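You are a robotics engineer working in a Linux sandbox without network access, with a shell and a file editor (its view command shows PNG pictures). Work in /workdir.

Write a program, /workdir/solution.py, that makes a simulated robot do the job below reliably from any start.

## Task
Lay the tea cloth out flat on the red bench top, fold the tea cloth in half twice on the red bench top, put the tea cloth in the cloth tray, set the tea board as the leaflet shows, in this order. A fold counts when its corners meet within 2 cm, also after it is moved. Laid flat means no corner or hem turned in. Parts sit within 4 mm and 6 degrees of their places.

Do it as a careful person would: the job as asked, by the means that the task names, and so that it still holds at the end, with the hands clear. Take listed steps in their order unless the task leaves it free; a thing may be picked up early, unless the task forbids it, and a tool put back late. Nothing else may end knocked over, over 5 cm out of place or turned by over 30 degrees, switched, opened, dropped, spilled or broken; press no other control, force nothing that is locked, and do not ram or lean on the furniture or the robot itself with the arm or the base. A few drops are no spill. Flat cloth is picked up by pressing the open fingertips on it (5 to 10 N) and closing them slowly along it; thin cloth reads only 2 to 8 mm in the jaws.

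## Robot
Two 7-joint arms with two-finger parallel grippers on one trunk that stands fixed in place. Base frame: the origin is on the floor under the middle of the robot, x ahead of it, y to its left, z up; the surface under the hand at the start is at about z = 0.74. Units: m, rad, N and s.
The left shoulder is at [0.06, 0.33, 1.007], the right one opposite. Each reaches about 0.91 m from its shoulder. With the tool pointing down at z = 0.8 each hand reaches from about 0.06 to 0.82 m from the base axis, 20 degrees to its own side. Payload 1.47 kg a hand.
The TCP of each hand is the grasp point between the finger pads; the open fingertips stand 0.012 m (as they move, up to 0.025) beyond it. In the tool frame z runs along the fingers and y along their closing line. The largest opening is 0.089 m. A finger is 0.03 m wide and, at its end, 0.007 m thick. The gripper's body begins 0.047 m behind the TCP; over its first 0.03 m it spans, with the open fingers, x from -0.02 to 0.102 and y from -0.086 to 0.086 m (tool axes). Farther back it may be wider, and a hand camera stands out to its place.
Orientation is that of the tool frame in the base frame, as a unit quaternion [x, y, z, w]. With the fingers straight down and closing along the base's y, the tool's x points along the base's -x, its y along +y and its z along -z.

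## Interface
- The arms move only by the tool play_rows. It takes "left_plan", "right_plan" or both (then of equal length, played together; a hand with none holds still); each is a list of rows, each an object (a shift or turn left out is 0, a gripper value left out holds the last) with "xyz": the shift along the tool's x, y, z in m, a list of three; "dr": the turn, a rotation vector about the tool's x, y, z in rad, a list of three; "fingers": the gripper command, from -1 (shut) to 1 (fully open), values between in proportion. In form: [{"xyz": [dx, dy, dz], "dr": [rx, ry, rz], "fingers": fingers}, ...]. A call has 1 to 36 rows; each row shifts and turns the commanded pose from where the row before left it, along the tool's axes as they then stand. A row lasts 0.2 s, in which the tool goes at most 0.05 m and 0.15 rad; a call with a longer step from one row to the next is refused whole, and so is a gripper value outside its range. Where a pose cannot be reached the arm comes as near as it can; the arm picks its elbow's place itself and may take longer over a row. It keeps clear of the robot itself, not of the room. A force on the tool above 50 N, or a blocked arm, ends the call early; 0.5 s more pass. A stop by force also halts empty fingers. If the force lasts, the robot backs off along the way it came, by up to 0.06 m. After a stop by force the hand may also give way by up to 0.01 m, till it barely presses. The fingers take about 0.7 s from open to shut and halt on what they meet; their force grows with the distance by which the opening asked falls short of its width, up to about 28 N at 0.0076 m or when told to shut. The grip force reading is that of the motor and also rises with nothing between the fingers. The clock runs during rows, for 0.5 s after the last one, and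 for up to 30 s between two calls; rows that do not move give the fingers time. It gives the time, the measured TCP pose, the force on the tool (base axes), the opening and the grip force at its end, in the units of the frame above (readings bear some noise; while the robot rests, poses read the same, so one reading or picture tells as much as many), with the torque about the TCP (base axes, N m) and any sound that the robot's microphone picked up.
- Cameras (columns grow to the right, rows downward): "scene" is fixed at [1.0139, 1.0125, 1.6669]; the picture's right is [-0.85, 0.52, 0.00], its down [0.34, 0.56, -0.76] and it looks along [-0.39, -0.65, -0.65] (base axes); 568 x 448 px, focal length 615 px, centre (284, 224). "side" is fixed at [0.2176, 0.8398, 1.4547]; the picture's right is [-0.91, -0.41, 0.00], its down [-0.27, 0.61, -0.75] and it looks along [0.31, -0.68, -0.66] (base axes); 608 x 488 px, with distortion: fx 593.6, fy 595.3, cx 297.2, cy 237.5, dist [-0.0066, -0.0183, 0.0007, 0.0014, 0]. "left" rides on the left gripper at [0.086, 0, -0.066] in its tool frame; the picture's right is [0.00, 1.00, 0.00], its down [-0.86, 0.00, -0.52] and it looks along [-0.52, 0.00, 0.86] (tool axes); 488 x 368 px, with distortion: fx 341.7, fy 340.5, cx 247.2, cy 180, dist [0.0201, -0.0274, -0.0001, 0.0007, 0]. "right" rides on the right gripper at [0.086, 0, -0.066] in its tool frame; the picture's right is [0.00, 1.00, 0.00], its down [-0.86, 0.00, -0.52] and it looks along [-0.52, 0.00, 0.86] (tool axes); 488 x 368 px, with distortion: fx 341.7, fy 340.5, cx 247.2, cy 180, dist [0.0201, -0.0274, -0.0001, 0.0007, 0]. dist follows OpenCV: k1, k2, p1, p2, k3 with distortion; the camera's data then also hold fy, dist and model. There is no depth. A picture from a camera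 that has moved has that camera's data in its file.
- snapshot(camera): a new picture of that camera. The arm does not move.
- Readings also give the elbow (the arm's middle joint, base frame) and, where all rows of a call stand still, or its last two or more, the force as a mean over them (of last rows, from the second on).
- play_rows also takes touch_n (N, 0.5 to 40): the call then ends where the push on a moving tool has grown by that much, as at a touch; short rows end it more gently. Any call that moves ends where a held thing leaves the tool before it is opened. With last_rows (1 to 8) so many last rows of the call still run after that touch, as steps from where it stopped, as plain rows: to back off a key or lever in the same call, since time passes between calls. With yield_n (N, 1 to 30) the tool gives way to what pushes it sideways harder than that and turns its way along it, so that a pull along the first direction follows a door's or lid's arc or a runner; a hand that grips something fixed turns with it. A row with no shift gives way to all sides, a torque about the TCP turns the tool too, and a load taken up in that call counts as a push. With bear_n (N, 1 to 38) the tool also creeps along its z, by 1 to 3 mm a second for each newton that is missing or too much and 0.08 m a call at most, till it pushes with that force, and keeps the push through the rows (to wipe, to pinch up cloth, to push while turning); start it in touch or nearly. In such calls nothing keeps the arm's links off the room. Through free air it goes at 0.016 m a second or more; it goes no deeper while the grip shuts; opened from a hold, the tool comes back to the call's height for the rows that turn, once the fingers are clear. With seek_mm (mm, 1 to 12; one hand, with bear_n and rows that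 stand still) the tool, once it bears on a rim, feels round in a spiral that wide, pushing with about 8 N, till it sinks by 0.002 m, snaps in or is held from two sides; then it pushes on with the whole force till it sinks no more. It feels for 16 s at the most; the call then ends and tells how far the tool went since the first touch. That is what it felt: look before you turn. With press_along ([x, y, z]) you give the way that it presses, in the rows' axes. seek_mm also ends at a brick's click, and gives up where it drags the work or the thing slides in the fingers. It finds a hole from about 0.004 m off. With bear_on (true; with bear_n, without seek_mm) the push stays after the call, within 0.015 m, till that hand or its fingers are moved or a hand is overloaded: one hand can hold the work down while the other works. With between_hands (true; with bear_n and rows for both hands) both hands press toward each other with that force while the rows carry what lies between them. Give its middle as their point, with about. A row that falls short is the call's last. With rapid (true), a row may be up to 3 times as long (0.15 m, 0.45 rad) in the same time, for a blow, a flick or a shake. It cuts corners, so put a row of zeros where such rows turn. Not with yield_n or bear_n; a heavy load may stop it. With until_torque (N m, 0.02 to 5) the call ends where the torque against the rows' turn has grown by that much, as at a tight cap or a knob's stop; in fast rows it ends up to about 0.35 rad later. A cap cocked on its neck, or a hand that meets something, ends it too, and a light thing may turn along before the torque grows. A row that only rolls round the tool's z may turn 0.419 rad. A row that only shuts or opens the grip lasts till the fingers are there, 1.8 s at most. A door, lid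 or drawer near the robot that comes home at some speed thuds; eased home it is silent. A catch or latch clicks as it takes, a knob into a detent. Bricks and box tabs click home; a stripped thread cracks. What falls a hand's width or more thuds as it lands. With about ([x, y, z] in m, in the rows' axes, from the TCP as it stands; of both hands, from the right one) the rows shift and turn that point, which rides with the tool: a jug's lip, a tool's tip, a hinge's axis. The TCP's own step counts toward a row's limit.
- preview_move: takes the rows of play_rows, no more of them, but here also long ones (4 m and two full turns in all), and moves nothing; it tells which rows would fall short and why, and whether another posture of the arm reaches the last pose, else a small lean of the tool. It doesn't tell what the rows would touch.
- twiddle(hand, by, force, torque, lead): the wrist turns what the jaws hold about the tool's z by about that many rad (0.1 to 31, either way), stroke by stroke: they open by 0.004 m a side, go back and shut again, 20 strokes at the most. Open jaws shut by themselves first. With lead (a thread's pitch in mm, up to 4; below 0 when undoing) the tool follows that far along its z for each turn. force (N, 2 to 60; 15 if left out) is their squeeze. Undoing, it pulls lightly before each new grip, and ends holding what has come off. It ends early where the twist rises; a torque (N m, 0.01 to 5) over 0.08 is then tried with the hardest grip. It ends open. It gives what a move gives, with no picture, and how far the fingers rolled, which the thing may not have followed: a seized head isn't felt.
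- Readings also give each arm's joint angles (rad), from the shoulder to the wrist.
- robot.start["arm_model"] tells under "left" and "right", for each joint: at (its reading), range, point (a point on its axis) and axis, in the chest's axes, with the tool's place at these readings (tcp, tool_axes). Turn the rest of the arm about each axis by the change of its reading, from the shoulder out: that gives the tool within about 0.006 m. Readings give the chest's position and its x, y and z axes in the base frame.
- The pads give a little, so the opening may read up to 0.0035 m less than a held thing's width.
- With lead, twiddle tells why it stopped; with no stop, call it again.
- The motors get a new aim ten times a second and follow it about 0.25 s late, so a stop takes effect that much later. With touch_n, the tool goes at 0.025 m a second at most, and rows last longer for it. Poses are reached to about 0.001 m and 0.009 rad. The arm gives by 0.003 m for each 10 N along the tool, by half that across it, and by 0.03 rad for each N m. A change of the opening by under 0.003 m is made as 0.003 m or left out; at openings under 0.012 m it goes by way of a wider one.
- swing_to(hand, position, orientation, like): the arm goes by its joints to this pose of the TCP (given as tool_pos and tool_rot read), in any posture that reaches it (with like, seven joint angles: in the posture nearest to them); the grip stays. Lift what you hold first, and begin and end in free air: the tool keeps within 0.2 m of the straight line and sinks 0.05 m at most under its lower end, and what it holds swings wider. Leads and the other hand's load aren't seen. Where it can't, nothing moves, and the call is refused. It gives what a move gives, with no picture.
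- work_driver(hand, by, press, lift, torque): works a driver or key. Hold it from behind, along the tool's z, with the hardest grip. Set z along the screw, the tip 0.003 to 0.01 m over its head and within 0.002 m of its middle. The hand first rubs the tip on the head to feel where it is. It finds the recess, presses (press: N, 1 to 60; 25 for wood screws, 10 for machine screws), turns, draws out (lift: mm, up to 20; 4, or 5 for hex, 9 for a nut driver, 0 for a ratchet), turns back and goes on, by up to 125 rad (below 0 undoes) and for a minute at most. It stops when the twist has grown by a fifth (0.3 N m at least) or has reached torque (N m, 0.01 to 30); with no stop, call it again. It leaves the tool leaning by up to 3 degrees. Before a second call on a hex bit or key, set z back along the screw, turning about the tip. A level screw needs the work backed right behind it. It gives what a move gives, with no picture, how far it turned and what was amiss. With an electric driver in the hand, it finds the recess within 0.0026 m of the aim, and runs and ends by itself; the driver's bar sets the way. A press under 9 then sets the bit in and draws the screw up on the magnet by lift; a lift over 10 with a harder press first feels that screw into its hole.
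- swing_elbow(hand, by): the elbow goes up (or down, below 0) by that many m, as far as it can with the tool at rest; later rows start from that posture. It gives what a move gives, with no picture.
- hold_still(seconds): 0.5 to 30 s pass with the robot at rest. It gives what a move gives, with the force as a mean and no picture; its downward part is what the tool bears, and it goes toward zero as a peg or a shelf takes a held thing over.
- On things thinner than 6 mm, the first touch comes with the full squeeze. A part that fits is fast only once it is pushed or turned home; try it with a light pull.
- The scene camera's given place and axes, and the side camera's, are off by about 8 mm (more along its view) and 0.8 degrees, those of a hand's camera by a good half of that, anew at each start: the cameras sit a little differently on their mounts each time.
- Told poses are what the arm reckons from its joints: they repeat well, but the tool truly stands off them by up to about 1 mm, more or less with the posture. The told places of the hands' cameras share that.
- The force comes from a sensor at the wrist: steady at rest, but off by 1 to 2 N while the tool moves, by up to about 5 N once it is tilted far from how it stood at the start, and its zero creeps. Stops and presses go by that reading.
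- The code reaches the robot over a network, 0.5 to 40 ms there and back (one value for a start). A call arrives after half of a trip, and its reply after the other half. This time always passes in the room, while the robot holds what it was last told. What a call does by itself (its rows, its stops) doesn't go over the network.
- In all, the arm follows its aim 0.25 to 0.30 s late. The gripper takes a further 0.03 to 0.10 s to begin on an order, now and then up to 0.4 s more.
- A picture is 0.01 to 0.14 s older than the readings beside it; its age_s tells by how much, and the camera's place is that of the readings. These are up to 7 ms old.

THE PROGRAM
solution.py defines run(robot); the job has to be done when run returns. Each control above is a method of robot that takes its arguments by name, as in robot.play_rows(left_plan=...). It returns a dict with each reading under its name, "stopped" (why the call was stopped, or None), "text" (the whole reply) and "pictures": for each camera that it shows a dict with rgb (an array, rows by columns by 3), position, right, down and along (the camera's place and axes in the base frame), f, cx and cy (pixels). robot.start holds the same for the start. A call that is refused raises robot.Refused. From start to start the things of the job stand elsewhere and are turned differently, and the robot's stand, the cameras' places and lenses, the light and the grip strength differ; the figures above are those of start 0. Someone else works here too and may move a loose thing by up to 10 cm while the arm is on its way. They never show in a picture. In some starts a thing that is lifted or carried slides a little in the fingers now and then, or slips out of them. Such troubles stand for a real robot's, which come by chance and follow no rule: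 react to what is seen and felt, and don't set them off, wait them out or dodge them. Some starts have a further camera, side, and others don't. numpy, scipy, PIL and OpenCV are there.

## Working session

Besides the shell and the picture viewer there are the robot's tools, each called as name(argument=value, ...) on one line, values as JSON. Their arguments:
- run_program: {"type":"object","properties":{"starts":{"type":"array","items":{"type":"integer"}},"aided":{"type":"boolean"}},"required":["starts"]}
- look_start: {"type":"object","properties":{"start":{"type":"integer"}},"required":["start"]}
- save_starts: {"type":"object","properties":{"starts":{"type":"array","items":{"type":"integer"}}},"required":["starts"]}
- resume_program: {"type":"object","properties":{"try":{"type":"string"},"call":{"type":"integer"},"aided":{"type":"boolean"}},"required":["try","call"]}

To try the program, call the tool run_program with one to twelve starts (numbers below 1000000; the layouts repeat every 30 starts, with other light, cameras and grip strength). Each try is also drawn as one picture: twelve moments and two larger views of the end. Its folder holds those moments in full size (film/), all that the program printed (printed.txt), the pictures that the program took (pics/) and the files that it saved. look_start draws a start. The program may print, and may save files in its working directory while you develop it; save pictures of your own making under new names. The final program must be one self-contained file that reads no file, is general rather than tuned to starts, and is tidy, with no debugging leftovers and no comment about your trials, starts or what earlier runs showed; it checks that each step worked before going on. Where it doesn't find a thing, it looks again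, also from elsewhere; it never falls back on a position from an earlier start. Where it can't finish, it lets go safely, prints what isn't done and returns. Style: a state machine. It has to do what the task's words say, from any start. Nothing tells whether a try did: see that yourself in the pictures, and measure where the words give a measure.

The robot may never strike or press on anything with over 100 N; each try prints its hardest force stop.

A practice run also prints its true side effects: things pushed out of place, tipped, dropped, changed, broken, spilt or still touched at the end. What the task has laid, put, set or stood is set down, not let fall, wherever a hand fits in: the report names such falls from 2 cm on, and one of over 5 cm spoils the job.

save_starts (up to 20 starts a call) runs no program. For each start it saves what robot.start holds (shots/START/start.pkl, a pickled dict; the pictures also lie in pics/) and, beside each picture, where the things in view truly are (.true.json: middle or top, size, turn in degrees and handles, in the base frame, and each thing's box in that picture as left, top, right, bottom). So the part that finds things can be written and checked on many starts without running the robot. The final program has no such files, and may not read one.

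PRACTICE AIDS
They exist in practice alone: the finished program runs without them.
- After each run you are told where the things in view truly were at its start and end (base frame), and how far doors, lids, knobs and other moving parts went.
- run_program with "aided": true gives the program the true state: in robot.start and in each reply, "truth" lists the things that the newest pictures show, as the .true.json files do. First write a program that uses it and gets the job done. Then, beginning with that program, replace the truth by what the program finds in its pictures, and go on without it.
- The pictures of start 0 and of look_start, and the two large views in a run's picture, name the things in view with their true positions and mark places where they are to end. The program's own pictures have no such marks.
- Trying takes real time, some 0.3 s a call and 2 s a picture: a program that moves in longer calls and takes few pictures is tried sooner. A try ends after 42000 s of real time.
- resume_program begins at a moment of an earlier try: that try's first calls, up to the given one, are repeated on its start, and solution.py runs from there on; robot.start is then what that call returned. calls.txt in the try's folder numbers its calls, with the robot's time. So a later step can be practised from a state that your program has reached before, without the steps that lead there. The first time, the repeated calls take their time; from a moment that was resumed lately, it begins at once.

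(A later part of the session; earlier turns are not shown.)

```bash
cd /workdir; cat dev/m_view.py dev/m_bench.py
```

```text
class View:
    """One picture of a hand's camera, with its geometry."""

    def __init__(self, picture, width, mount=np.zeros(6)):
        self.rgb = picture["rgb"]
        self.told = np.array(picture["position"], float), np.array([picture["right"], picture["down"], picture["along"]], float).T
        self.seat(mount)
        self.K = np.array([[picture["f"], 0, picture["cx"]], [0, picture.get("fy", picture["f"]), picture["cy"]], [0, 0, 1.0]])
        self.dist = np.array(picture.get("dist", np.zeros(5)), float)
        self.clear = np.full(self.rgb.shape[:2], 255, np.uint8)
        end = tip_length(width) + 0.003
        for side in (-1, 1):
            box = [[x, side * (width / 2 + y), z] for x in (-0.018, 0.018)
                   for y, z in ((-0.003, end), (0.011, end), (-0.003, -0.05), (0.034, -0.05))]
            outline = self.pixels((np.array(box) - CAMERA_AT) @ CAMERA_AXES)
            cv2.fillConvexPoly(self.clear, cv2.convexHull(outline.astype(np.int32)), 0)

    def tints(self):
        """Green over red, blue over green, and brightness, as logarithms less those of the bench."""
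        level = np.log(cv2.GaussianBlur(self.rgb.astype(np.float32), (0, 0), 0.8) + 6)
        layers = level[..., 1] - level[..., 0], level[..., 2] - level[..., 1], level.mean(-1)
        seen = self.clear > 0
        bench = seen & (layers[0] < np.percentile(layers[0][seen], 10) + 0.15)
        return np.dstack([layer - np.median(layer[bench]) for layer in layers])

    def seat(self, mount):
        """Corrects the told place of the camera by a shift and a turn in its own axes."""
        eye, axes = self.told
        self.eye, self.axes = eye + axes @ mount[:3], axes @ Rot.from_rotvec(mount[3:]).as_matrix()
        return self

    def hide(self, centres, radii):
        """Marks what lies behind these balls as not shown."""
        seen = (centres - self.eye) @ self.axes
        for spot, pixel, radius in zip(seen, self.pixels(seen), radii):
            if spot[2] > 0.03 and norm(spot[:2]) < 1.1 * spot[2] + radius:
                size = self.K[0, 0] * radius * norm(spot) / spot[2] ** 2
                cv2.circle(self.clear, tuple(int(v) for v in pixel), int(size), 0, -1)

    def pixels(self, seen):
        depth = np.maximum(seen[..., 2], 1e-3)
        x, y = seen[..., 0] / depth, seen[..., 1] / depth
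        r = np.minimum(x * x + y * y, 1.2)
        k1, k2, p1, p2, k3 = self.dist
        gain = 1 + r * (k1 + r * (k2 + r * k3))
        u = x * gain + 2 * p1 * x * y + p2 * (r + 2 * x * x)
        v = y * gain + p1 * (r + 2 * y * y) + 2 * p2 * x * y
        return np.stack([self.K[0, 0] * u + self.K[0, 2], self.K[1, 1] * v + self.K[1, 2]], -1)

    def project(self, points):
        return self.pixels((np.asarray(points, float) - self.eye) @ self.axes)

    def ground(self, pixels, z):
        """Where the rays through the pixels meet the level z."""
        pixels = np.asarray(pixels, float)
        flat = cv2.undistortPoints(pixels.reshape(-1, 1, 2), self.K, self.dist).reshape(-1, 2)
        rays = np.c_[flat, np.ones(len(flat))] @ self.axes.T
        return (self.eye + rays * ((z - self.eye[2]) / rays[:, 2])[:, None]).reshape(pixels.shape[:-1] + (3,))

    def plan(self, grid, z, image=None):
        """The picture drawn onto a level grid, and which cells it shows."""
        pixels = self.project(np.dstack([grid.points(), np.full(grid.shape, z)])).astype(np.float32)
        return (cv2.remap(self.rgb if image is None else image, pixels, None, cv2.INTER_LINEAR),
                cv2.remap(self.clear, pixels, None, cv2.INTER_NEAREST) > 0)


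class Grid:
    """Square cells over a part of the bench; rows run along x and columns along y."""

    def __init__(self, low, high, cell):
        self.low, self.cell = np.asarray(low, float), cell
        self.shape = tuple(np.ceil((np.asarray(high) - self.low) / cell).astype(int))

    def points(self):
        return self.low + self.cell * np.moveaxis(np.indices(self.shape), 0, -1)

    def polygon(self, corners):
        index = np.rint(16 * (np.asarray(corners)[:, ::-1] - self.low[::-1]) / self.cell).astype(np.int32)
        return cv2.fillPoly(np.zeros(self.shape, np.uint8), [index], 1, shift=4) > 0

    def sample(self, image, points, outside=0.0):
        index = (np.asarray(points, float)[..., :2] - self.low) / self.cell
        values = ndimage.map_coordinates(image, index.reshape(-1, 2).T, output=np.float32, order=1, cval=outside)
        return values.reshape(index.shape[:-1])


def largest(mask):
    labels, count = ndimage.label(mask)
    return labels == 1 + np.argmax(np.bincount(labels.ravel())[1:]) if count else mask


def falls(profiles, offsets):
    """The offset at which each profile falls most steeply."""
    slope = -np.gradient(profiles, axis=1)
    weights = np.maximum(slope - 0.6 * slope.max(1, keepdims=True), 0) + 1e-9
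    return (weights * offsets).sum(1) / weights.sum(1)


def lookup(image, pixels):
    index = np.moveaxis(np.rint(pixels).astype(int), -1, 0)
    return image[index[1].clip(0, image.shape[0] - 1), index[0].clip(0, image.shape[1] - 1)]
# A kind of part: the radius and height of its rim, its full height, the width at which it is gripped
# and the fingertips' height there, and its looks (size, green, blue, hollowness) with their leeway.
Kind = namedtuple("Kind", "name count radius rim height width grip looks leeway")
POT = Kind("pot", 1, 0.029, 0.062, 0.062, 0.058, 0.035, (1.02, 0.69, 0.0, 0.65), (0.03, 0.05, 0.05, 0.25))
STRAINER = Kind("strainer", 1, 0.029, 0.045, 0.045, 0.058, 0.037, (1.015, 0.49, 0.11, 0.13), (0.03, 0.04, 0.05, 0.15))
LID = Kind("lid", 1, 0.0255, 0.009, 0.03, 0.017, 0.019, (1.02, 0.65, 0.02, -0.09), (0.03, 0.04, 0.05, 0.08))
CADDY = Kind("caddy", 1, 0.022, 0.064, 0.064, 0.044, 0.036, (0.98, 0.0, -0.3, -0.1), (0.03, 0.2, 0.12, 0.1))
CUP = Kind("cup", 4, 0.022, 0.038, 0.038, 0.044, 0.018, (1.035, 0.7, 0.0, 0.45), (0.03, 0.05, 0.05, 0.18))
KINDS = (POT, STRAINER, LID, CADDY, CUP)

BOARD_SIZE, BOARD_TOP = np.array([0.252, 0.148]), 0.022
TRAY_SIZE, TRAY_TOP = np.array([0.21, 0.21]), 0.035
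LEAFLET_SIZE, LEAFLET_TOP = np.array([0.42, 0.193]), 0.27
RECESSES = np.array([  # x and y on the board, and radius
    [-0.048, 0.038, 0.0247], [0.048, 0.038, 0.0228],
    [-0.096, -0.038, 0.0137], [-0.032, -0.038, 0.0137], [0.032, -0.038, 0.0137], [0.096, -0.038, 0.0137]])
MAP = Grid([0.1, -0.9], [1.0, 1.1], 0.005)
FAN = np.array([heading(angle) for angle in np.arange(0, 2 * PI, PI / 16)])


class Part:
    """A part, its place, the level on which it stands, and how doubtful its sighting was."""

    def __init__(self, kind, at, base=0.0, doubt=0.0):
        self.kind, self.at, self.base, self.doubt = kind, at, base, doubt


class Box(namedtuple("Box", "centre yaw size")):
    """A rectangular thing on the bench."""

    def place(self, local):
        return self.centre + turned(local, self.yaw)

    def distance(self, points):
        """How far points are outside it; below 0 within."""
        beyond = abs(turned(points - self.centre, -self.yaw)) - self.size / 2
        return norm(np.maximum(beyond, 0)) + np.minimum(beyond.max(-1), 0)


def find_box(layer, size, least):
    """The rectangle that best covers a marked patch of the map, or None."""
    half = int(norm(size) / 2 / MAP.cell) + 5
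    cells = MAP.cell * np.moveaxis(np.mgrid[-half:half + 1, -half:half + 1], 0, -1)
    best, found = least, None
    for yaw in np.radians(np.arange(-135, 45 if size[0] != size[1] else -45, 2)):
        distance = Box(np.zeros(2), yaw, size).distance(cells)
        inside = np.clip(0.5 - distance / MAP.cell, 0, 1)
        around = (1 - inside) * (distance < 0.02)
        score = cv2.filter2D(layer.astype(np.float32), -1, inside / inside.sum() - 0.5 * around / around.sum())
        if score.max() > best:
            best, found = score.max(), Box(MAP.low + MAP.cell * np.array(np.unravel_index(score.argmax(), score.shape)), yaw, size)
    return found


def colour_maps(views):
    """For each cell of the map, how many views show it, show bare bench, the board's and the tray's wood."""
    maps = np.zeros((4,) + MAP.shape)
    for view in views:
        green, blue, _ = np.moveaxis(view.tints(), -1, 0)
        yellow = green - blue
        bare = (abs(yellow) < 0.2) & (green > -0.2) & (green < 0.28)
        board = (yellow > 0.48) & (blue < -0.14) & (green > 0.24) & (green < 0.45)
        tray = (yellow > 0.22) & (yellow < 0.48) & (green > 0.08) & (green < 0.3)
        for layer, mask, height in zip(maps, (np.ones_like(bare), bare, board, tray), (0, 0, BOARD_TOP, 0.012)):
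            image, shown = view.plan(MAP, BENCH_Z + height, mask.astype(np.float32))
            layer += image * shown
    return maps[0], maps[1], maps[2] / np.maximum(maps[0], 1), maps[3] / np.maximum(maps[0], 1)


def fit_circle(grid, image, shown, centre, radius, reaches):
    """Fits a circle to the places where an image falls off outward. Also returns the share that fits."""
    for far in reaches:
        offsets = np.linspace(-far, far, 25) * grid.cell
        ways = FAN[grid.sample(shown.astype(np.float32), centre + (radius + 3 * grid.cell) * FAN) > 0.99]
        if len(ways) < 12:
            return centre, radius, 0.0
        profiles = grid.sample(image, centre + (radius + offsets[:, None]) * ways[:, None])
        points = centre + (radius + falls(profiles, offsets))[:, None] * ways
        fit = optimize.least_squares(lambda x: (norm(points - x[:2]) - x[2]) / grid.cell, np.r_[centre, radius],
                                     loss="cauchy", f_scale=0.4, x_scale=grid.cell)
        centre, radius = fit.x[:2], fit.x[2]
    return centre, radius, (abs(fit.fun) < 0.7).sum() / len(FAN)


def find_parts(view, base=0.0):
    """The parts that stand upright at a level in a picture, known by their rims."""
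    level = BENCH_Z + base + 0.04
    depth = view.eye[2] - level
    corners = view.ground(np.array([[0, 0], [0, 1], [1, 0], [1, 1]]) * view.rgb.shape[1::-1], level)[:, :2]
    grid = Grid(np.maximum(corners.min(0), view.eye[:2] - 1.3 * depth), np.minimum(corners.max(0), view.eye[:2] + 1.3 * depth),
                max(depth / view.K[0, 0], 0.0008))
    image, shown = view.plan(grid, level, view.tints())
    green, blue, light = np.moveaxis(image, -1, 0)
    pale = light + (green - blue) / 3 - blue
    slope = np.array(np.gradient(cv2.GaussianBlur(pale, (0, 0), 1.0))) * ndimage.binary_erosion(shown, iterations=3)
    slope = (slope / (np.hypot(*slope) + 0.03)).astype(np.float32)
    radii = np.array([kind.radius * depth / (depth + 0.04 - kind.rim) for kind in KINDS])
    scores = []
    for radius in radii / grid.cell:
        steps = np.mgrid[-int(radius) - 4:int(radius) + 5, -int(radius) - 4:int(radius) + 5]
        ring = np.exp(-(np.hypot(*steps) - radius) ** 2 / 2)
        scores.append(-sum(cv2.filter2D(slope[k], -1, ring * steps[k] / radius / ring.sum()) for k in (0, 1)))
    best = np.max(scores, axis=0)
    parts = []
    for cell in np.argwhere((best == ndimage.maximum_filter(best, int(2 * radii.min() / grid.cell))) & (best > 0.33)):
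        guess = radii[np.argmax([score[tuple(cell)] for score in scores])]
        centre, radius, share = fit_circle(grid, pale, shown, grid.low + grid.cell * cell, guess, (3.5, 2.5))

        def band(layer, inner, outer):
            return np.median(grid.sample(layer, centre + radius * np.linspace(inner, outer, 4)[:, None, None] * FAN))

        looks = band(green, 0.6, 0.9), band(blue, 0.6, 0.9), band(pale, 0.88, 0.95) - band(pale, 0.6, 0.75)
        odds = [norm((np.r_[radius / size, looks] - kind.looks) / kind.leeway) for kind, size in zip(KINDS, radii)]
        if share > 0.6 and min(odds) < 4.5:
            kind = KINDS[np.argmin(odds)]
            at = view.ground(view.project(np.r_[centre, level]), BENCH_Z + base + kind.rim)[:2]
            parts.append(Part(kind, at, base, min(odds) + 8 * (1 - share) + 2 * norm(at - view.eye[:2]) / depth))
    return parts


def board_edges():
    """Points along the edges of the board, and the way outward at each."""
    normals = np.repeat([[1, 0], [-1, 0], [0, 1], [0, -1]], 20, axis=0)
    along = np.tile(np.linspace(-0.9, 0.9, 20), 4)[:, None] * abs(normals[:, ::-1])
    return (normals + along) * BOARD_SIZE / 2, normals


def fit_board(views, board, mount, calibrate):
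    """Fits the board to its edges in pictures from above; to calibrate, also the camera's seat on its mount."""
    points, normals = board_edges()
    level = BENCH_Z + BOARD_TOP
    spread = np.r_[0.004, 0.004, 0.008, 0.008, 0.008, 0.008] * calibrate
    state = np.r_[np.zeros(6), board.centre, board.yaw, 0]
    for far in (0.018, 0.006, 0.004):
        offsets, found = np.linspace(-far, far, 41), []
        for view in views:
            view.seat(mount + state[:6] * spread)
            lines = state[6:8] + turned(points[:, None] + offsets[:, None] * normals[:, None], state[8])
            pixels = view.project(np.dstack([lines, np.full(lines.shape[:2], level)])).astype(np.float32)
            image = cv2.GaussianBlur(view.rgb[..., 1].astype(np.float32), (0, 0), 0.7)
            shown = cv2.remap(view.clear, pixels, None, cv2.INTER_NEAREST).all(1)
            edges = points + falls(cv2.remap(image, pixels, None, cv2.INTER_CUBIC), offsets)[:, None] * normals
            found.append((view, view.project(np.c_[state[6:8] + turned(edges, state[8]), np.full(len(edges), level)]), shown))

        def misfit(x):
            return np.concatenate([
                (((turned(view.seat(mount + x[:6] * spread).ground(pixels, level)[:, :2] - x[6:8], -x[8]) - points) * normals).sum(1)
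                 - x[9])[shown] for view, pixels, shown in found])

        state = optimize.least_squares(lambda x: np.r_[misfit(x) / 0.0004, x[:6], x[9] / 0.0005], state, loss="cauchy",
                                       x_scale=np.r_[np.ones(6), 0.003, 0.003, 0.01, 0.001]).x
    if (abs(misfit(state)) < 0.0008).sum() < 40 * len(views):
        raise Trouble("the board's edges are not where they were expected")
    return Box(state[6:8], state[8], BOARD_SIZE), mount + state[:6] * spread


def recess_darkness(view, board):
    """How much darker the picture is within the recesses than around them."""
    rings = board.place(RECESSES[:, None, None, :2] + (RECESSES[:, 2, None] + [-0.003, 0.004])[..., None, None] * FAN)
    light = lookup(view.tints()[..., 2], view.project(np.concatenate([rings, np.full(rings.shape[:-1] + (1,), BENCH_Z + BOARD_TOP)], -1)))
    return np.median(light[:, 1] - light[:, 0], axis=1)


class Bench:
    """What is known of the bench top and the things on it."""

    def __init__(self, arms):
        self.arms = arms
        self.board = self.tray = self.leaflet = self.zone = None
        self.loose, self.seated = [], []

    def survey(self):
        arms, views = self.arms, []
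        for number, (x, left, right) in enumerate(((0.38, 0.32, -0.3), (0.68, 0.32, -0.3), (0.68, 0.64, 0.02), (0.38, 0.64, 0.02))):
            poses = {hand: view_pose(above([x, y], 0), 0.5, PI, hand=hand) for hand, y in zip(HANDS, (left, right))}
            arms.move(poses, width=OPEN)
            views += [arms.view(hand) for hand in HANDS]
        if self.outline(views)[1][0] < -0.58:
            for x in (0.38, 0.66):
                arms.move({"right": view_pose(above([x, -0.56], 0), 0.5, PI, hand="right")})
                views.append(arms.view("right"))
        self.read(views)
        arms.rest["right"] = pose_at("right", [0.4, max(self.ends[0] - 0.04, -0.55), 1.08], PI)
        arms.move(arms.rest)

    def outline(self, views):
        """The bench's near edge, and its ends."""
        bare = largest(ndimage.binary_opening(colour_maps(views)[1] > 0.6, iterations=2))
        rows, columns = np.flatnonzero(bare.sum(1) > 60), np.flatnonzero(bare.sum(0) > 25)
        if not len(rows) or not len(columns):
            raise Trouble("the bench is not in view")
        return MAP.low[0] + MAP.cell * rows[0], MAP.low[1] + MAP.cell * columns[[0, -1]]

    def read(self, views):
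        cells = MAP.points()
        seen, bare, board, tray = colour_maps(views)
        self.near, self.ends = self.outline(views)
        self.top = (cells[..., 0] >= self.near) & (cells[..., 1] >= self.ends[0]) & (cells[..., 1] <= self.ends[1])
        taken = self.top & (bare < 0.6)
        found = find_box(board * self.top, BOARD_SIZE, 0.25), find_box(tray * self.top, TRAY_SIZE, 0.25) or self.tray
        if None in found:
            raise Trouble("the board or the tray is not in view")
        self.take_board(found[0])
        self.tray = found[1]
        taken &= (self.board.distance(cells) > 0.012) & (self.tray.distance(cells) > 0.012)
        self.leaflet = find_box(taken * np.where(seen > 0, 1.0, 0.5), LEAFLET_SIZE, 0.35) or Box(np.array([2.0, 0]), 0, LEAFLET_SIZE)
        taken &= self.leaflet.distance(cells) > 0.012
        self.loose = []
        for part in sorted((part for view in views for part in find_parts(view)), key=lambda part: part.doubt):
            if (self.near - 0.02 < part.at[0] < 0.88 and self.leaflet.distance(part.at) > 0 and self.board.distance(part.at) > 0
                    and all(norm(part.at - other.at) > 0.035 for other in self.loose)
                    and sum(other.kind is part.kind for other in self.loose) < part.kind.count):
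                self.loose.append(part)
                taken &= norm(cells - part.at) > part.kind.radius + 0.008
        self.unknown = taken & (seen == 0)
        self.clutter = ndimage.binary_opening(taken & (seen > 0), iterations=2)

    def heap(self):
        """The cells of the largest thing that is none of those known."""
        blob = largest(self.clutter & (MAP.points()[..., 0] < 0.86))
        if blob.sum() * MAP.cell ** 2 < 0.004:
            raise Trouble("the cloth is not on the bench")
        return blob

    def open_cells(self, grid, parts=True):
        """The cells of the bench top on which nothing known stands."""
        cells = grid.points()
        free = self.inset(cells) > 0.004
        for box in (self.board, self.tray, self.leaflet):
            free &= box.distance(cells) > 0.008
        for part in self.loose if parts else ():
            free &= norm(cells - part.at) > part.kind.radius + 0.012
        return free

    def choose_zone(self):
        """Picks the work place for the cloth, and the place of its first fold."""
        cells, free = MAP.points(), self.open_cells(MAP, False)
        costs = 8 * np.maximum(0.2 - MAP.cell * ndimage.distance_transform_cdt(free, "chessboard"), 0)
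        costs += 3 * np.maximum(0.24 - self.leaflet.distance(cells), 0) + norm((cells - [0.48, 0]) * [0.6, 1])
        costs += 3 * np.maximum(cells[..., 1] - 0.08, 0)
        for hand in HANDS:
            costs += 4 * np.maximum(reach(hand, cells + [0.15, SIDE[hand] * 0.06]) - 0.71, 0)
        for part in self.loose:
            costs += 0.03 * (abs(cells - part.at).max(-1) < 0.25)
        self.zone = cells[np.unravel_index(np.argmin(costs), costs.shape)]
        ahead = ~free & (abs(cells[..., 1] - self.zone[1]) < 0.16) & (cells[..., 0] > self.zone[0])
        self.far = cells[ahead][:, 0].min(initial=1.0)
        self.fold = np.array([max(self.near + 0.16, min(self.far - 0.2, 0.47)), self.zone[1]])

    def out_of_way(self, points):
        """How far points are from where the cloth and the hands need room."""
        return np.minimum(Box(self.zone, 0, np.array([0.49, 0.49])).distance(points),
                          Box(self.fold - [0.035, 0.25], 0, np.array([0.24, 0.2])).distance(points))

    def find_tray(self):
        self.arms.move({"left": view_pose(above(self.tray.centre - [0.03, 0], 0), 0.45, PI, hand="left")}, width=OPEN)
        tray = find_box(colour_maps([self.arms.view("left")])[3] * self.top, TRAY_SIZE, 0.25)
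        if tray is None:
            raise Trouble("the tray is not where it was")
        self.tray = tray

    def surroundings(self, points, skip=()):
        """The level distance from points to each thing on the bench, and the things' heights."""
        parts = [part for part in self.loose + self.seated if part not in skip]
        discs = [[*part.at, part.kind.radius, part.base + part.kind.rim + 0.008 * (part.kind is LID)] for part in parts]
        discs += [[*part.at, LID.width / 2, part.base + LID.height] for part in parts if part.kind is LID]
        discs += [[*cell, 0.014, 0.06 if cell[0] < 0.85 else 0.15] for cell in MAP.points()[::4, ::4][self.clutter[::4, ::4]]]
        discs = np.array(discs + [[2, 0, 0, 0]])
        points = np.asarray(points)[..., :2]
        boxes = [(self.board, BOARD_TOP), (self.tray, TRAY_TOP)] + [
            (self.leaflet._replace(size=LEAFLET_SIZE * [1, 1 - low]), LEAFLET_TOP * (low + 0.25)) for low in (0, 0.25, 0.5, 0.75)]
        distances = np.concatenate([norm(points[..., None, :] - discs[:, :2]) - discs[:, 2],
                                    np.stack([box.distance(points) for box, _ in boxes], -1)], -1)
        return distances, np.r_[discs[:, 3], [height for _, height in boxes]]

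    def inset(self, points):
        """How far points are within the edges of the bench top."""
        return np.minimum(points[..., 0] - self.near, np.minimum(points[..., 1] - self.ends[0], self.ends[1] - points[..., 1]))

    def take_board(self, box):
        """Keeps a newly seen place of the board, the same way round as before."""
        flip = self.board is not None and np.cos(box.yaw - self.board.yaw) < 0
        self.board = box._replace(yaw=wrap(box.yaw + PI * flip))

    def board_pose(self, height, turn=0.0, tilt=0.28):
        """A pose with the left camera over the board, so that it sees none of its sides."""
        yaw = easy_yaw("left", self.board.centre) + turn
        pose = np.r_[0, 0, 0, yaw, -tilt * heading(yaw)]
        pose[:3] = above(self.board.centre - 0.05 * heading(yaw), BOARD_TOP + height) - rotation(pose) @ CAMERA_AT
        return pose

    def calibrate(self):
        """Finds how the left camera sits on its mount, and which way round the board lies."""
        arms, views = self.arms, []
        for height, turn, tilt in ((0.4, 0, 0.3), (0.4, 1.5, 0.4), (0.22, 1.5, 0.2), (0.22, 0, 0.2), (0.22, -1.5, 0.2), (0.4, -1.5, 0.4)):
            arms.move({"left": self.board_pose(height, turn, tilt)}, width=OPEN)
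            views.append(arms.view("left"))
        arms.move({"left": arms.rest["left"]})
        board, arms.mounts["left"] = fit_board(views, self.board, np.zeros(6), True)
        self.board = max((board, board._replace(yaw=wrap(board.yaw + PI))), key=lambda box: recess_darkness(views[0], box).sum())

    def refit_board(self):
        self.board = fit_board([self.arms.view("left")], self.board, self.arms.mounts["left"], False)[0]
```

```bash
cd /workdir; cat dev/m_parts.py; cat dev/e29.py
```

```text
# The place of a part on the board: its recess, the level of its foot, and that of the rim it passes.
Seat = namedtuple("Seat", "kind recess base rim")
SEATS = (Seat(POT, 0, 0.012, BOARD_TOP), Seat(STRAINER, 0, 0.0375, 0.074), Seat(LID, 0, 0.07, 0.0825),
         Seat(CADDY, 1, 0.012, BOARD_TOP), *(Seat(CUP, recess, 0.012, BOARD_TOP) for recess in (2, 3, 4, 5)))
LEANS = (0, 0.15, -0.15, 0.3, -0.3, 0.45, -0.45, 0.6)


def hand_shape(width):
    """Balls that cover the hand at an opening: x, y, z in the tool frame and radius."""
    finger = [(x, y, z, radius) for x in (-0.01, 0, 0.01)
              for y, z, radius in ((0.0035, tip_length(width) - 0.004, 0.005), (0.005, 0.003, 0.006), (0.009, -0.018, 0.009))]
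    finger += [(0, 0.018, -0.042, 0.017), (0, 0.02, -0.065, 0.022)]
    return np.array([(x, side * (width / 2 + y), z, radius) for x, y, z, radius in finger for side in (-1, 1)]
                    + [(0, 0, -0.085, 0.038), (0.05, 0, -0.073, 0.025), (0.085, 0, -0.073, 0.026), (0, 0, -0.13, 0.06), (0, 0, -0.2, 0.06)])


def grip_pose(kind, at, base, yaw, lean):
    """The pose that holds an upright part. The hand leans about its closing line, away from the camera's side."""
    height = base + kind.grip + tip_length(kind.width) * np.cos(lean) + 0.013 * abs(np.sin(lean)) * (kind.height - kind.grip < 0.015)
    pose = np.r_[above(at, height), yaw, -lean * heading(yaw)]
    pose[:2] -= np.clip(height - base - kind.height + 0.004, 0, None) * np.tan(lean) * -heading(yaw)
    return pose


def in_reach(hand, pose):
    return 0.18 < wrist_distance(hand, pose) < 0.636 and abs(twist(hand, pose, pose[3])) < 2.45


class Parts:
    """Moves the parts of the tea set."""

    def __init__(self, arms, bench):
        self.arms, self.bench = arms, bench

    def placed(self, poses, shape):
        return np.array([pose[:3] + shape[:, :3] @ rotation(pose).T for pose in poses])

    def gaps(self, poses, width, skip):
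        """The room that the hand has at each pose."""
        shape = hand_shape(width)
        centres = self.placed(poses, shape)
        distances, heights = self.bench.surroundings(centres, skip)
        return (np.hypot(np.maximum(distances, 0), np.maximum(centres[..., 2:] - BENCH_Z - heights, 0)).min(-1) - shape[:, 3]).min(-1)

    def best_pose(self, hand, poses, width, skip):
        """The cost and the pose of the best of those poses that are in reach and have room."""
        def clear_of_other(pose):
            both = {hand: pose, OTHER[hand]: self.arms.rest[OTHER[hand]]}
            return hand_gap(both["left"], both["right"]) > 0.04

        poses = [pose for pose in poses if in_reach(hand, pose) and clear_of_other(pose)]
        if not poses:
            return np.inf, None
        gaps = self.gaps(poses, width, skip)
        strain = np.array([abs(twist(hand, pose, pose[3])) for pose in poses])
        costs = np.where(gaps > 0.001, 100 * np.maximum(0.018 - gaps, 0) + 0.05 * strain + np.maximum(strain - 2, 0), np.inf)
        return costs.min(), poses[np.argmin(costs)]

    def holding(self, hand, part, at, base, lean, play):
        """The best pose to hold a part at a place, with the jaws wider than it by some play."""
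        poses = [grip_pose(part.kind, at, base, easy_yaw(hand, at) + turn, lean) for turn in np.linspace(-2.4, 2.4, 25)]
        return self.best_pose(hand, poses, part.kind.width + play, [part])

    def plan(self, hand, part, at, base, play):
        """The cost, lean and both end poses of a carry."""
        best = (np.inf, 0, None, None)
        for lean in LEANS:
            if 2 * abs(lean) < best[0]:
                (first, start), (second, end) = (self.holding(hand, part, *place, lean, room)
                                                 for place, room in (((part.at, part.base), 0.02), ((at, base), play)))
                best = min(best, (first + second + 2 * abs(lean), lean, start, end), key=lambda option: option[0])
        return best

    def route(self, hand, end, shape, margin, floor, skip=(), lean=None):
        """The lowest short way to a pose that clears all things. With a lean, it keeps a part upright."""
        start = self.arms.pose(hand)
        ends = np.array([start, end])
        ends[:, 3] = [twist(hand, pose, pose[3]) for pose in ends]
        middle, length = ends[:, :2].mean(0), norm(ends[1, :2] - ends[0, :2])
        side = across(unit(ends[1, :2] - ends[0, :2]))
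        share = np.linspace(0, 1, 4 + int(length / 0.015))[:, None]
        best = (np.inf, None)
        for bow in sorted(np.arange(-0.3, 0.31, 0.03), key=abs):
            for skew in (1, 0.5, 2):
                poses = ends[0] + share * (ends[1] - ends[0])
                poses[:, :2] += bow * side * np.sin(PI * share ** skew)
                cost = norm(np.diff(poses[:, :2], axis=0)).sum()
                if cost >= best[0] or abs(bow) > length:
                    continue
                poses[:, 3] += [easy_yaw(hand, pose) for pose in poses]
                if lean is not None:
                    poses[:, 4:] = [-lean * heading(yaw) for yaw in poses[:, 3]]
                    poses[:, 2] = floor
                centres = self.placed(poses, shape)
                distances, heights = self.bench.surroundings(centres, skip)
                room = shape[:, 3:] + margin * (heights < 0.125)
                over = (shape[:, 3:] + max(margin, 0.01)) * np.sqrt(np.maximum(1 - (distances.clip(0) / room) ** 2, 0))
                lifts = np.where(distances < room, BENCH_Z + heights + over - centres[..., 2:], 0)
                lifts = ndimage.maximum_filter1d(lifts.max((1, 2)).clip(0), 3)
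                poses[:, 2] += lifts
                cost += 15 * lifts.max() + 15 * lifts.mean() + 5 * np.maximum(0.33 - reach(hand, poses), 0).mean()
                cost += 2 * np.mean(self.bench.inset(poses) < 0.03) * (lean is not None)
                if cost < best[0] and all(in_reach(hand, pose) for pose in poses[1:-1:2]):
                    best = (cost, poses)
        if best[1] is None:
            raise Trouble("the %s hand has no free way" % hand)
        return best[1]

    def retire(self, hand):
        arms = self.arms
        if norm(arms.pose(hand)[:3] - arms.rest[hand][:3]) > 0.03:
            arms.move({hand: [*self.route(hand, arms.rest[hand], hand_shape(OPEN), 0.02, 0)[2:-1:2], arms.rest[hand]]})
        arms.straighten(hand)

    def travel(self, hand, pose, width):
        """Takes an empty hand to a pose, with the other one out of the way."""
        self.retire(OTHER[hand])
        self.arms.move({hand: [*self.route(hand, pose, hand_shape(OPEN), 0.02, 0)[2:-1:2], pose]}, width=width)

    def inspect(self, hand, at, base=0.0, yaw=None):
        """Looks at a place from near by. Returns the parts that show."""
        yaw = easy_yaw(hand, at) if yaw is None else yaw
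        options = [(abs(turn) + 10 * (distance - 0.2), view_pose(above(at, base + 0.04), distance, yaw + turn, 0.35, hand))
                   for distance in (0.2, 0.26, 0.34) for turn in np.arange(-2.4, 2.5, 0.6)]
        for _, pose in sorted(options, key=lambda option: option[0]):
            if in_reach(hand, pose) and self.gaps([pose], OPEN, ())[0] > 0.03:
                self.travel(hand, pose, OPEN)
                return find_parts(self.arms.view(hand), base)
        raise Trouble("the %s hand cannot look at a part" % hand)

    def take(self, hand, part, at, base, play):
        """Takes a part for a carry. Returns the lean and the pose at the carry's end."""
        arms, kind = self.arms, part.kind
        start = self.plan(hand, part, at, base, play)[2]
        for _ in range(3):
            seen = [other for other in self.inspect(hand, part.at, part.base, None if start is None else start[3])
                    if other.kind is kind and norm(other.at - part.at) < 0.03]
            if not seen:
                raise Trouble("the %s is not where it was" % kind.name)
            moved, part.at = norm(seen[0].at - part.at), seen[0].at
            if moved < 0.015:
                break
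        _, lean, start, end = self.plan(hand, part, at, base, play)
        if start is None:
            raise Trouble("the %s cannot be taken" % kind.name)
        dbg(part_error, arms, part, "seen lean %.2f twists %.1f %.1f" % (lean, twist(hand, start, start[3]), twist(hand, end, end[3])))
        over = start + [0, 0, kind.height - kind.grip + 0.015, 0, 0, 0]
        self.travel(hand, over + [0, 0, 0.04, 0, 0, 0], kind.width + 0.02)
        if arms.move({hand: [over, start]}, step=0.005, touch_n=6):
            arms.shift([hand], [0, 0, 0.07], rapid=False)
            raise Trouble("the hand met something over the " + kind.name)
        arms.grip([hand], 0)
        if abs(arms.width(hand) - kind.width + 0.001) > 0.005:
            dbg(log, "width", arms.width(hand))
            self.let_go(hand, kind.width + 0.02)
            raise Trouble("the grip on the %s is not right" % kind.name)
        return lean, end

    def let_go(self, hand, width):
        self.arms.grip([hand], width)
        self.arms.shift([hand], [0, 0, 0.05], step=0.025, rapid=False)

    def carry(self, hand, part, lean, end, rim, skip=()):
        """Carries a part low over the bench till it hangs over the rim of its place."""
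        arms, kind = self.arms, part.kind
        start = arms.pose(hand)
        shape = hand_shape(kind.width)
        bottom = above(part.at, part.base + 0.004) - start[:3] + np.c_[(kind.radius - 0.004) * FAN[::4], np.zeros(8)]
        shape = np.vstack([shape, np.c_[bottom @ rotation(start), np.full(8, 0.004)]])
        floor = start[2] - part.base + 0.01
        margin = np.clip(self.gaps([start, end], kind.width, [part, *skip]).min() - 0.004, 0.002, 0.01)
        poses = self.route(hand, end, shape, margin, floor, [part, *skip], lean)
        hover = np.r_[end[:2], floor + rim - 0.002, end[3:]]
        poses[-1, 2] = max(poses[-1, 2], hover[2])
        dbg(log, "   carry", len(poses), "top %.3f" % (poses[:, 2].max() - floor), "w", arms.width(hand), "lean", lean, "gap %.3f" % margin, poses[np.argmax(poses[:, 2])][:4], end[:4])
        try:
            arms.move({hand: [*poses, hover]}, step=0.02)
        except Trouble:
            dbg(part_error, arms, part, "SLIP", True)
            self.let_go(hand, kind.width + 0.02)
            raise

    def put_down(self, hand, part, pose):
        self.arms.move({hand: pose - [0, 0, 0.003, 0, 0, 0]}, step=0.003, touch_n=4)
        self.let_go(hand, part.kind.width + 0.02)

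    def relay(self, hand, part, at):
        """Stands a part at another place of the bench."""
        lean, end = self.take(hand, part, at, 0.0, 0.02)
        self.carry(hand, part, lean, end, 0.0)
        self.put_down(hand, part, end)
        part.at, part.base = at, 0.0

    def seat(self, part, seat):
        """Sets a part into its place on the board, or else stands it back where it was."""
        arms, bench = self.arms, self.bench
        self.retire("left")
        self.travel("left", bench.board_pose(0.36), OPEN)
        bench.refit_board()
        at = bench.board.place(RECESSES[seat.recess, :2])
        lean, end = self.take("left", part, at, seat.base, 0.008)
        start = arms.pose("left")
        self.carry("left", part, lean, end, seat.rim)
        dbg(held_error, arms, part, at)
        hover = np.r_[end[:2], arms.pose("left")[2] - 0.002, end[3:]]
        arms.move({"left": [hover, end - [0, 0, 0.003, 0, 0, 0]]}, step=0.003, touch_n=4)
        dbg(log, "   SEAT", part.kind.name, "dz %.4f" % (arms.pose("left")[2] - end[2]), (arms.pose("left")[:2] - end[:2]) * 1000)
        if arms.pose("left")[2] > end[2] + 0.003:
            down = rotation(end).T @ [0, 0, -1]
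            arms.play({"left": [{}] * 3}, bear_n=8, seek_mm=4, press_along=down.tolist())
            dbg(log, "   SEEK dz %.4f" % (arms.pose("left")[2] - end[2]), (arms.pose("left")[:2] - end[:2]) * 1000, arms.last["text"][:200].replace("\n", " "))
        if arms.pose("left")[2] > end[2] + 0.003:
            arms.move({"left": hover}, step=0.01, rapid=False)
            self.carry("left", Part(part.kind, at, hover[2] - end[2] + seat.base), lean, start, 0.0, [part])
            self.put_down("left", part, start)
            raise Trouble("the %s does not go into its place" % part.kind.name)
        self.let_go("left", part.kind.width + 0.008)
        part.at, part.base = at, seat.base
        bench.loose.remove(part)
        bench.seated.append(part)

    def move_aside(self, part, cost):
        """Stands a part at the free place with the least cost, by the hand that does it best, if one can."""
        bench = self.bench
        places = MAP.points()[::4, ::4].reshape(-1, 2)
        places = places[bench.inset(places) > 0.05]
        distances, heights = bench.surroundings(places, [part])
        room = (distances - np.where(heights > 0.066, 0.05, 0)).min(-1)
        costs = np.where(room > 0.05, cost(places) + 5 * np.maximum(0.07 - room, 0), np.inf)
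        best = (np.inf, None, None)
        for hand in HANDS:
            if any(np.isfinite(self.holding(hand, part, part.at, part.base, lean, 0.02)[0]) for lean in LEANS):
                own = np.where(abs(reach(hand, places) - 0.485) < 0.215, costs, np.inf)
                for index in np.argsort(own)[:120:8]:
                    if own[index] < best[0]:
                        effort = self.plan(hand, part, places[index], 0.0, 0.02)[0] + 20 * max(0.3 - reach(hand, part.at), 0)
                        best = min(best, (own[index] + effort, hand, places[index]), key=lambda option: option[0])
                        if np.isfinite(effort):
                            break
        if best[1] is None:
            return False
        dbg(log, "relay", part.kind.name, best[1], part.at, best[2])
        self.relay(best[1], part, best[2])
        return True

    def bring_near(self, part, seat):
        """Hands a part on along the bench till the left hand can take it to the board."""
        at = self.bench.board.place(RECESSES[seat.recess, :2])
        for _ in range(3):
            if 0.28 < reach("left", part.at) < 0.7 and np.isfinite(self.plan("left", part, at, seat.base, 0.008)[0]):
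                return
            self.move_aside(part, lambda places: norm(places - part.at) + 10 * np.maximum(abs(reach("left", places) - 0.48) - 0.14, 0)
                            + 10 * np.maximum(self.arms.rest["right"][1] + 0.33 - places[:, 1], 0))
        raise Trouble("the %s is out of reach" % part.kind.name)
def go(robot):
    a = Arms(robot); b = Bench(a); P = Parts(a, b)
    for h in HANDS: a.swing(h, HOME[h])
    b.survey(); b.calibrate(); log('mount', a.mounts['left'] * 1000, len(b.loose), 't', a.last['time'])
    for seat in SEATS:
        for k in range(3):
            parts = sorted([p for p in b.loose if p.kind is seat.kind], key=lambda p: -p.at[1])
            if not parts: log('none', seat.kind.name); break
            try: P.bring_near(parts[-(k % 2)], seat); P.seat(parts[-(k % 2)], seat); break
            except Trouble as e:
                log('TROUBLE', e, a.pose('left')[:3], a.pose('right')[:3], 'call?', a.last['time'])
                for h in HANDS: P.retire(h)
                b.survey(); log('  loose', [(p.kind.name, p.at) for p in b.loose if p.kind is seat.kind])
        else: break
    P.travel('left', b.board_pose(0.36), OPEN); v = a.view('left'); save_o(v.rgb[..., ::-1]); pickle.dump((v.__dict__, tuple(b.board)), open('end.pkl', 'wb'))
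    for p in b.seated:
        t = true_part(a, p.kind, p.at); log('END', p.kind.name, t and (np.round(1000 * (t['centre'][:2] - p.at), 1), t['tilt'], t['foot_top_z']))
    log('t', a.last['time'])
```

```bash
cd /workdir; for s in 183 191 198 199 206; do echo "== $s"; grep -n -B3 -m4 'SHORT' runs/075_start$s/log.txt | cut -c1-230; done; cat dev/seq.sh
```

```text
== 183
68-  o8 sides [291 288 292 293] area .985 cuts [10  4  2  5] dent 3 true (0.98 array([291 289 294 293]) array([419 407]))
69-> lay_anew call 372 t 684.4 wall 1631
70-   held | l [ .398 -.279  .759] w0.0027 | r [ .561 -.285  .761] w0.0032 
71:SHORT left [ .643 -.059  1.093 -3.134  .141 -.295] [ .392 -.245  .944 -1.603  .14  -.007] [.555 .853 .944 1.166 -.803 1.396 2.967]
--
103-  o16 sides [370 150 267 195] area .471 cuts [ 4 -3 -9 -3] dent 55 true (0.48 array([213 251 244 233]) array([371  44]))
104-> lay_anew call 539 t 1008.0 wall 2690
105-   held | l [ .402 -.28   .768] w0.0032 | r [ .543 -.259  .765] w0.0061 
106:SHORT left [ .643 -.069  1.093 -.001  .156 -.308] [ .399 -.248  .944  1.725  .128  .017] [.918 .733 .279 1.093 -.319 1.307 -.213]
107-TROUBLE the left hand fell short [ .399 -.248  .944] [ .539 -.218  .971]
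108:SHORT left [ .36  -.045  .794  1.725  .     .   ] [ .43  -.19   .979  1.722  .089  .008] [.78 .578 .298 1.243 -.25 1.311 -.328]
109-TROUBLE in let_go the left hand fell short
110:SHORT left [.42  .58  1.08  3.142 .    .   ] [ .484 -.07   1.177  1.596  .055  .013] [.681 .747 .48 .342 -.424 2.056 -.714]
== 191
67-> judge call 364 t 678.1 wall 1443
68-  o10 sides [287 273 276 289] area .915 cuts [ 7  6  1 25] dent 16 true (0.91 array([281 255 263 285]) array([389 377]))
69-> lay_anew call 368 t 686.7 wall 1449
70:SHORT left [ .448 -.137  .797 -1.5    .     .   ] [ .446 -.111  .89  -1.565 -.001 -.001] [.454 .504 .485 1.648 -.26 1.054 2.592]
71-TROUBLE the left hand fell short [ .446 -.111  .89 ] [ .659 -.123  .882]
72:SHORT left [ .447 -.111  .95  -1.565  .    -.003] [ .447 -.111  .894 -1.565  .    -.003] [.452 .501 .485 1.644 -.258 1.058 2.59]
73-TROUBLE in let_go the left hand fell short
74:SHORT left [ .447 -.111  .954 -1.565  .    -.003] [ .447 -.111  .894 -1.565  .    -.003] [.452 .501 .485 1.644 -.258 1.058 2.59]
75-TROUBLE in let_go the left hand fell short
76:SHORT left [ .447 -.111  .954 -1.565  .    -.003] [ .447 -.111  .894 -1.565  .    -.003] [.452 .501 .485 1.644 -.258 1.058 2.59]
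== 198
56-  o7 sides [294 291 289 294] area .992 cuts [ 3  5 -7  4] dent 4 true (0.98 array([293 288 292 297]) array([418 410]))
57-> fold call 308 t 543.1 wall 1282
58-   held | l [.551 .07  .745] w0.0024 | r [ .552 -.202  .746] w0.0024 
59:SHORT left [ .555  .078  .884 -1.571  .     .   ] [ .566  .08   .796 -1.574 -.715 -.047] [.253 1.356 .354 .436 -.017 2.012 2.016]
60-TROUBLE the left hand fell short [.566 .08  .796] [ .552 -.19   .777]
61:SHORT left [ .566  .08   .857 -1.574 -.715 -.047] [ .564  .081  .841 -1.574 -.711 -.048] [.251 1.286 .353 .436 .003 2.075 2.035]
62-TROUBLE in let_go the left hand fell short
63:SHORT left [ .564  .081  .901 -1.575 -.712 -.049] [ .561  .082  .871 -1.572 -.706 -.05 ] [.267 1.288 .353 .342 .01 2.157 2.053]
64-TROUBLE in let_go the left hand fell short
65:SHORT left [ .561  .082  .931 -1.572 -.706 -.05 ] [ .56   .082  .886 -1.572 -.703 -.053] [.258 1.246 .356 .379 .019 2.159 2.061]
== 199
148-> judge call 807 t 1447.7 wall 3587
149-  o26 sides [292 287 277 289] area .946 cuts [14  3  3  6] dent 8 true (0.94 array([275 266 278 290]) array([403 381]))
150-> smooth call 811 t 1457.1 wall 3593
151:SHORT left [.42  .58  1.08  3.142 .    .   ] [ .692  .019  .921 -2.241  .001  .007] [.435 1.127 .112 .429 -.106 1.588 1.382]
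152-TROUBLE the left hand fell short [.692 .019 .921] [ .469 -.268  .946]
153:SHORT left [ .692  .019  .981 -2.241  .001  .007] [ .691  .02   .928 -2.241  .002  .005] [.436 1.127 .11 .41 -.105 1.606 1.381]
154-TROUBLE in let_go the left hand fell short
155:SHORT left [ .691  .02   .988 -2.241  .002  .005] [ .69   .021  .935 -2.241  .009  .004] [.438 1.077 .086 .482 -.084 1.58 1.377]
156-TROUBLE in let_go the left hand fell short
157:SHORT left [ .689  .02   .995 -2.241  .009  .004] [ .688  .021  .942 -2.241  .009  .004] [.445 1.127 .084 .368 -.082 1.642 1.374]
== 206
72-  o10 sides [269 256 292 288] area .880 cuts [50  4  8  4] dent 20 true (0.87 array([240 280 292 291]) array([391 388]))
73-> lay_anew call 338 t 648.2 wall 1490
74-   held | l [ .431 -.233  .758] w0.0024 | r [ .594 -.237  .76 ] w0.0108 
75:SHORT left [ .681 -.009  1.093 -3.141  .184 -.302] [ .421 -.189  .972 -1.596  .147 -.008] [-1.384 -.84 1.93 1.349 .698 1.337 2.152]
--
131-  o26 sides [247 271 301 244] area .792 cuts [5 4 0 0] dent 24 true (0.77 array([197 251 279 270]) array([330 369]))
132-> lay_anew call 604 t 1219.9 wall 3201
133-   held | l [ .386 -.218  .762] w0.0101 | r [ .54  -.211  .761] w0.0031 
134:SHORT left [ .68  -.013  1.093 -3.167  .192 -.308] [ .397 -.167  1.006 -1.538  .164  .014] [.66 .407 .475 1.461 -.351 1.265 2.794]
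#!/bin/bash
# seq.sh PREFIX : compact state sequence of each run
cd /workdir; python3 - $1 <<'Q'
import sys,glob,re
for d in sorted(glob.glob('runs/%s_*'%sys.argv[1])):
    out=[];wall=0;last=None
    for l in open(d+'/log.txt'):
        if l.startswith('>'):
            w=l.split(); wall=w[-1]; s=w[1]
            k={'judge':'','clear':'c','hang':'h','take_up':'UP','open_kite':'K','lay_anew':'A','smooth':'S','wake':''}.get(s,s)
            if k: out.append(k+('@'+w[3] if s in('fold','stow','lay_anew','smooth','set_board') else ''))
            last=s
        elif l.startswith('TROUBLE'): out.append('!'+('' if 'let_go' in l else '('+' '.join(l.split()[2:5])+')'))
        elif last=='judge' and ' sides ' in l:
            m=re.search(r'(o\d+) .*area +([\d.]+).*true \(?([\w.]+)',l); out.append('[%s %s]'%(m[1],m[3]))
        elif 'max2d' in l and l.startswith('   '): out.append('<'+l.split()[1]+'>')
        elif l.startswith('zone'): out.append(l.strip()[4:].split('parts')[0])
    print(d[-3:],'wall',wall,' '.join(out).replace('c c','cc').replace('c c','cc').replace('h h','hh').replace('h h','hh'))
Q
```

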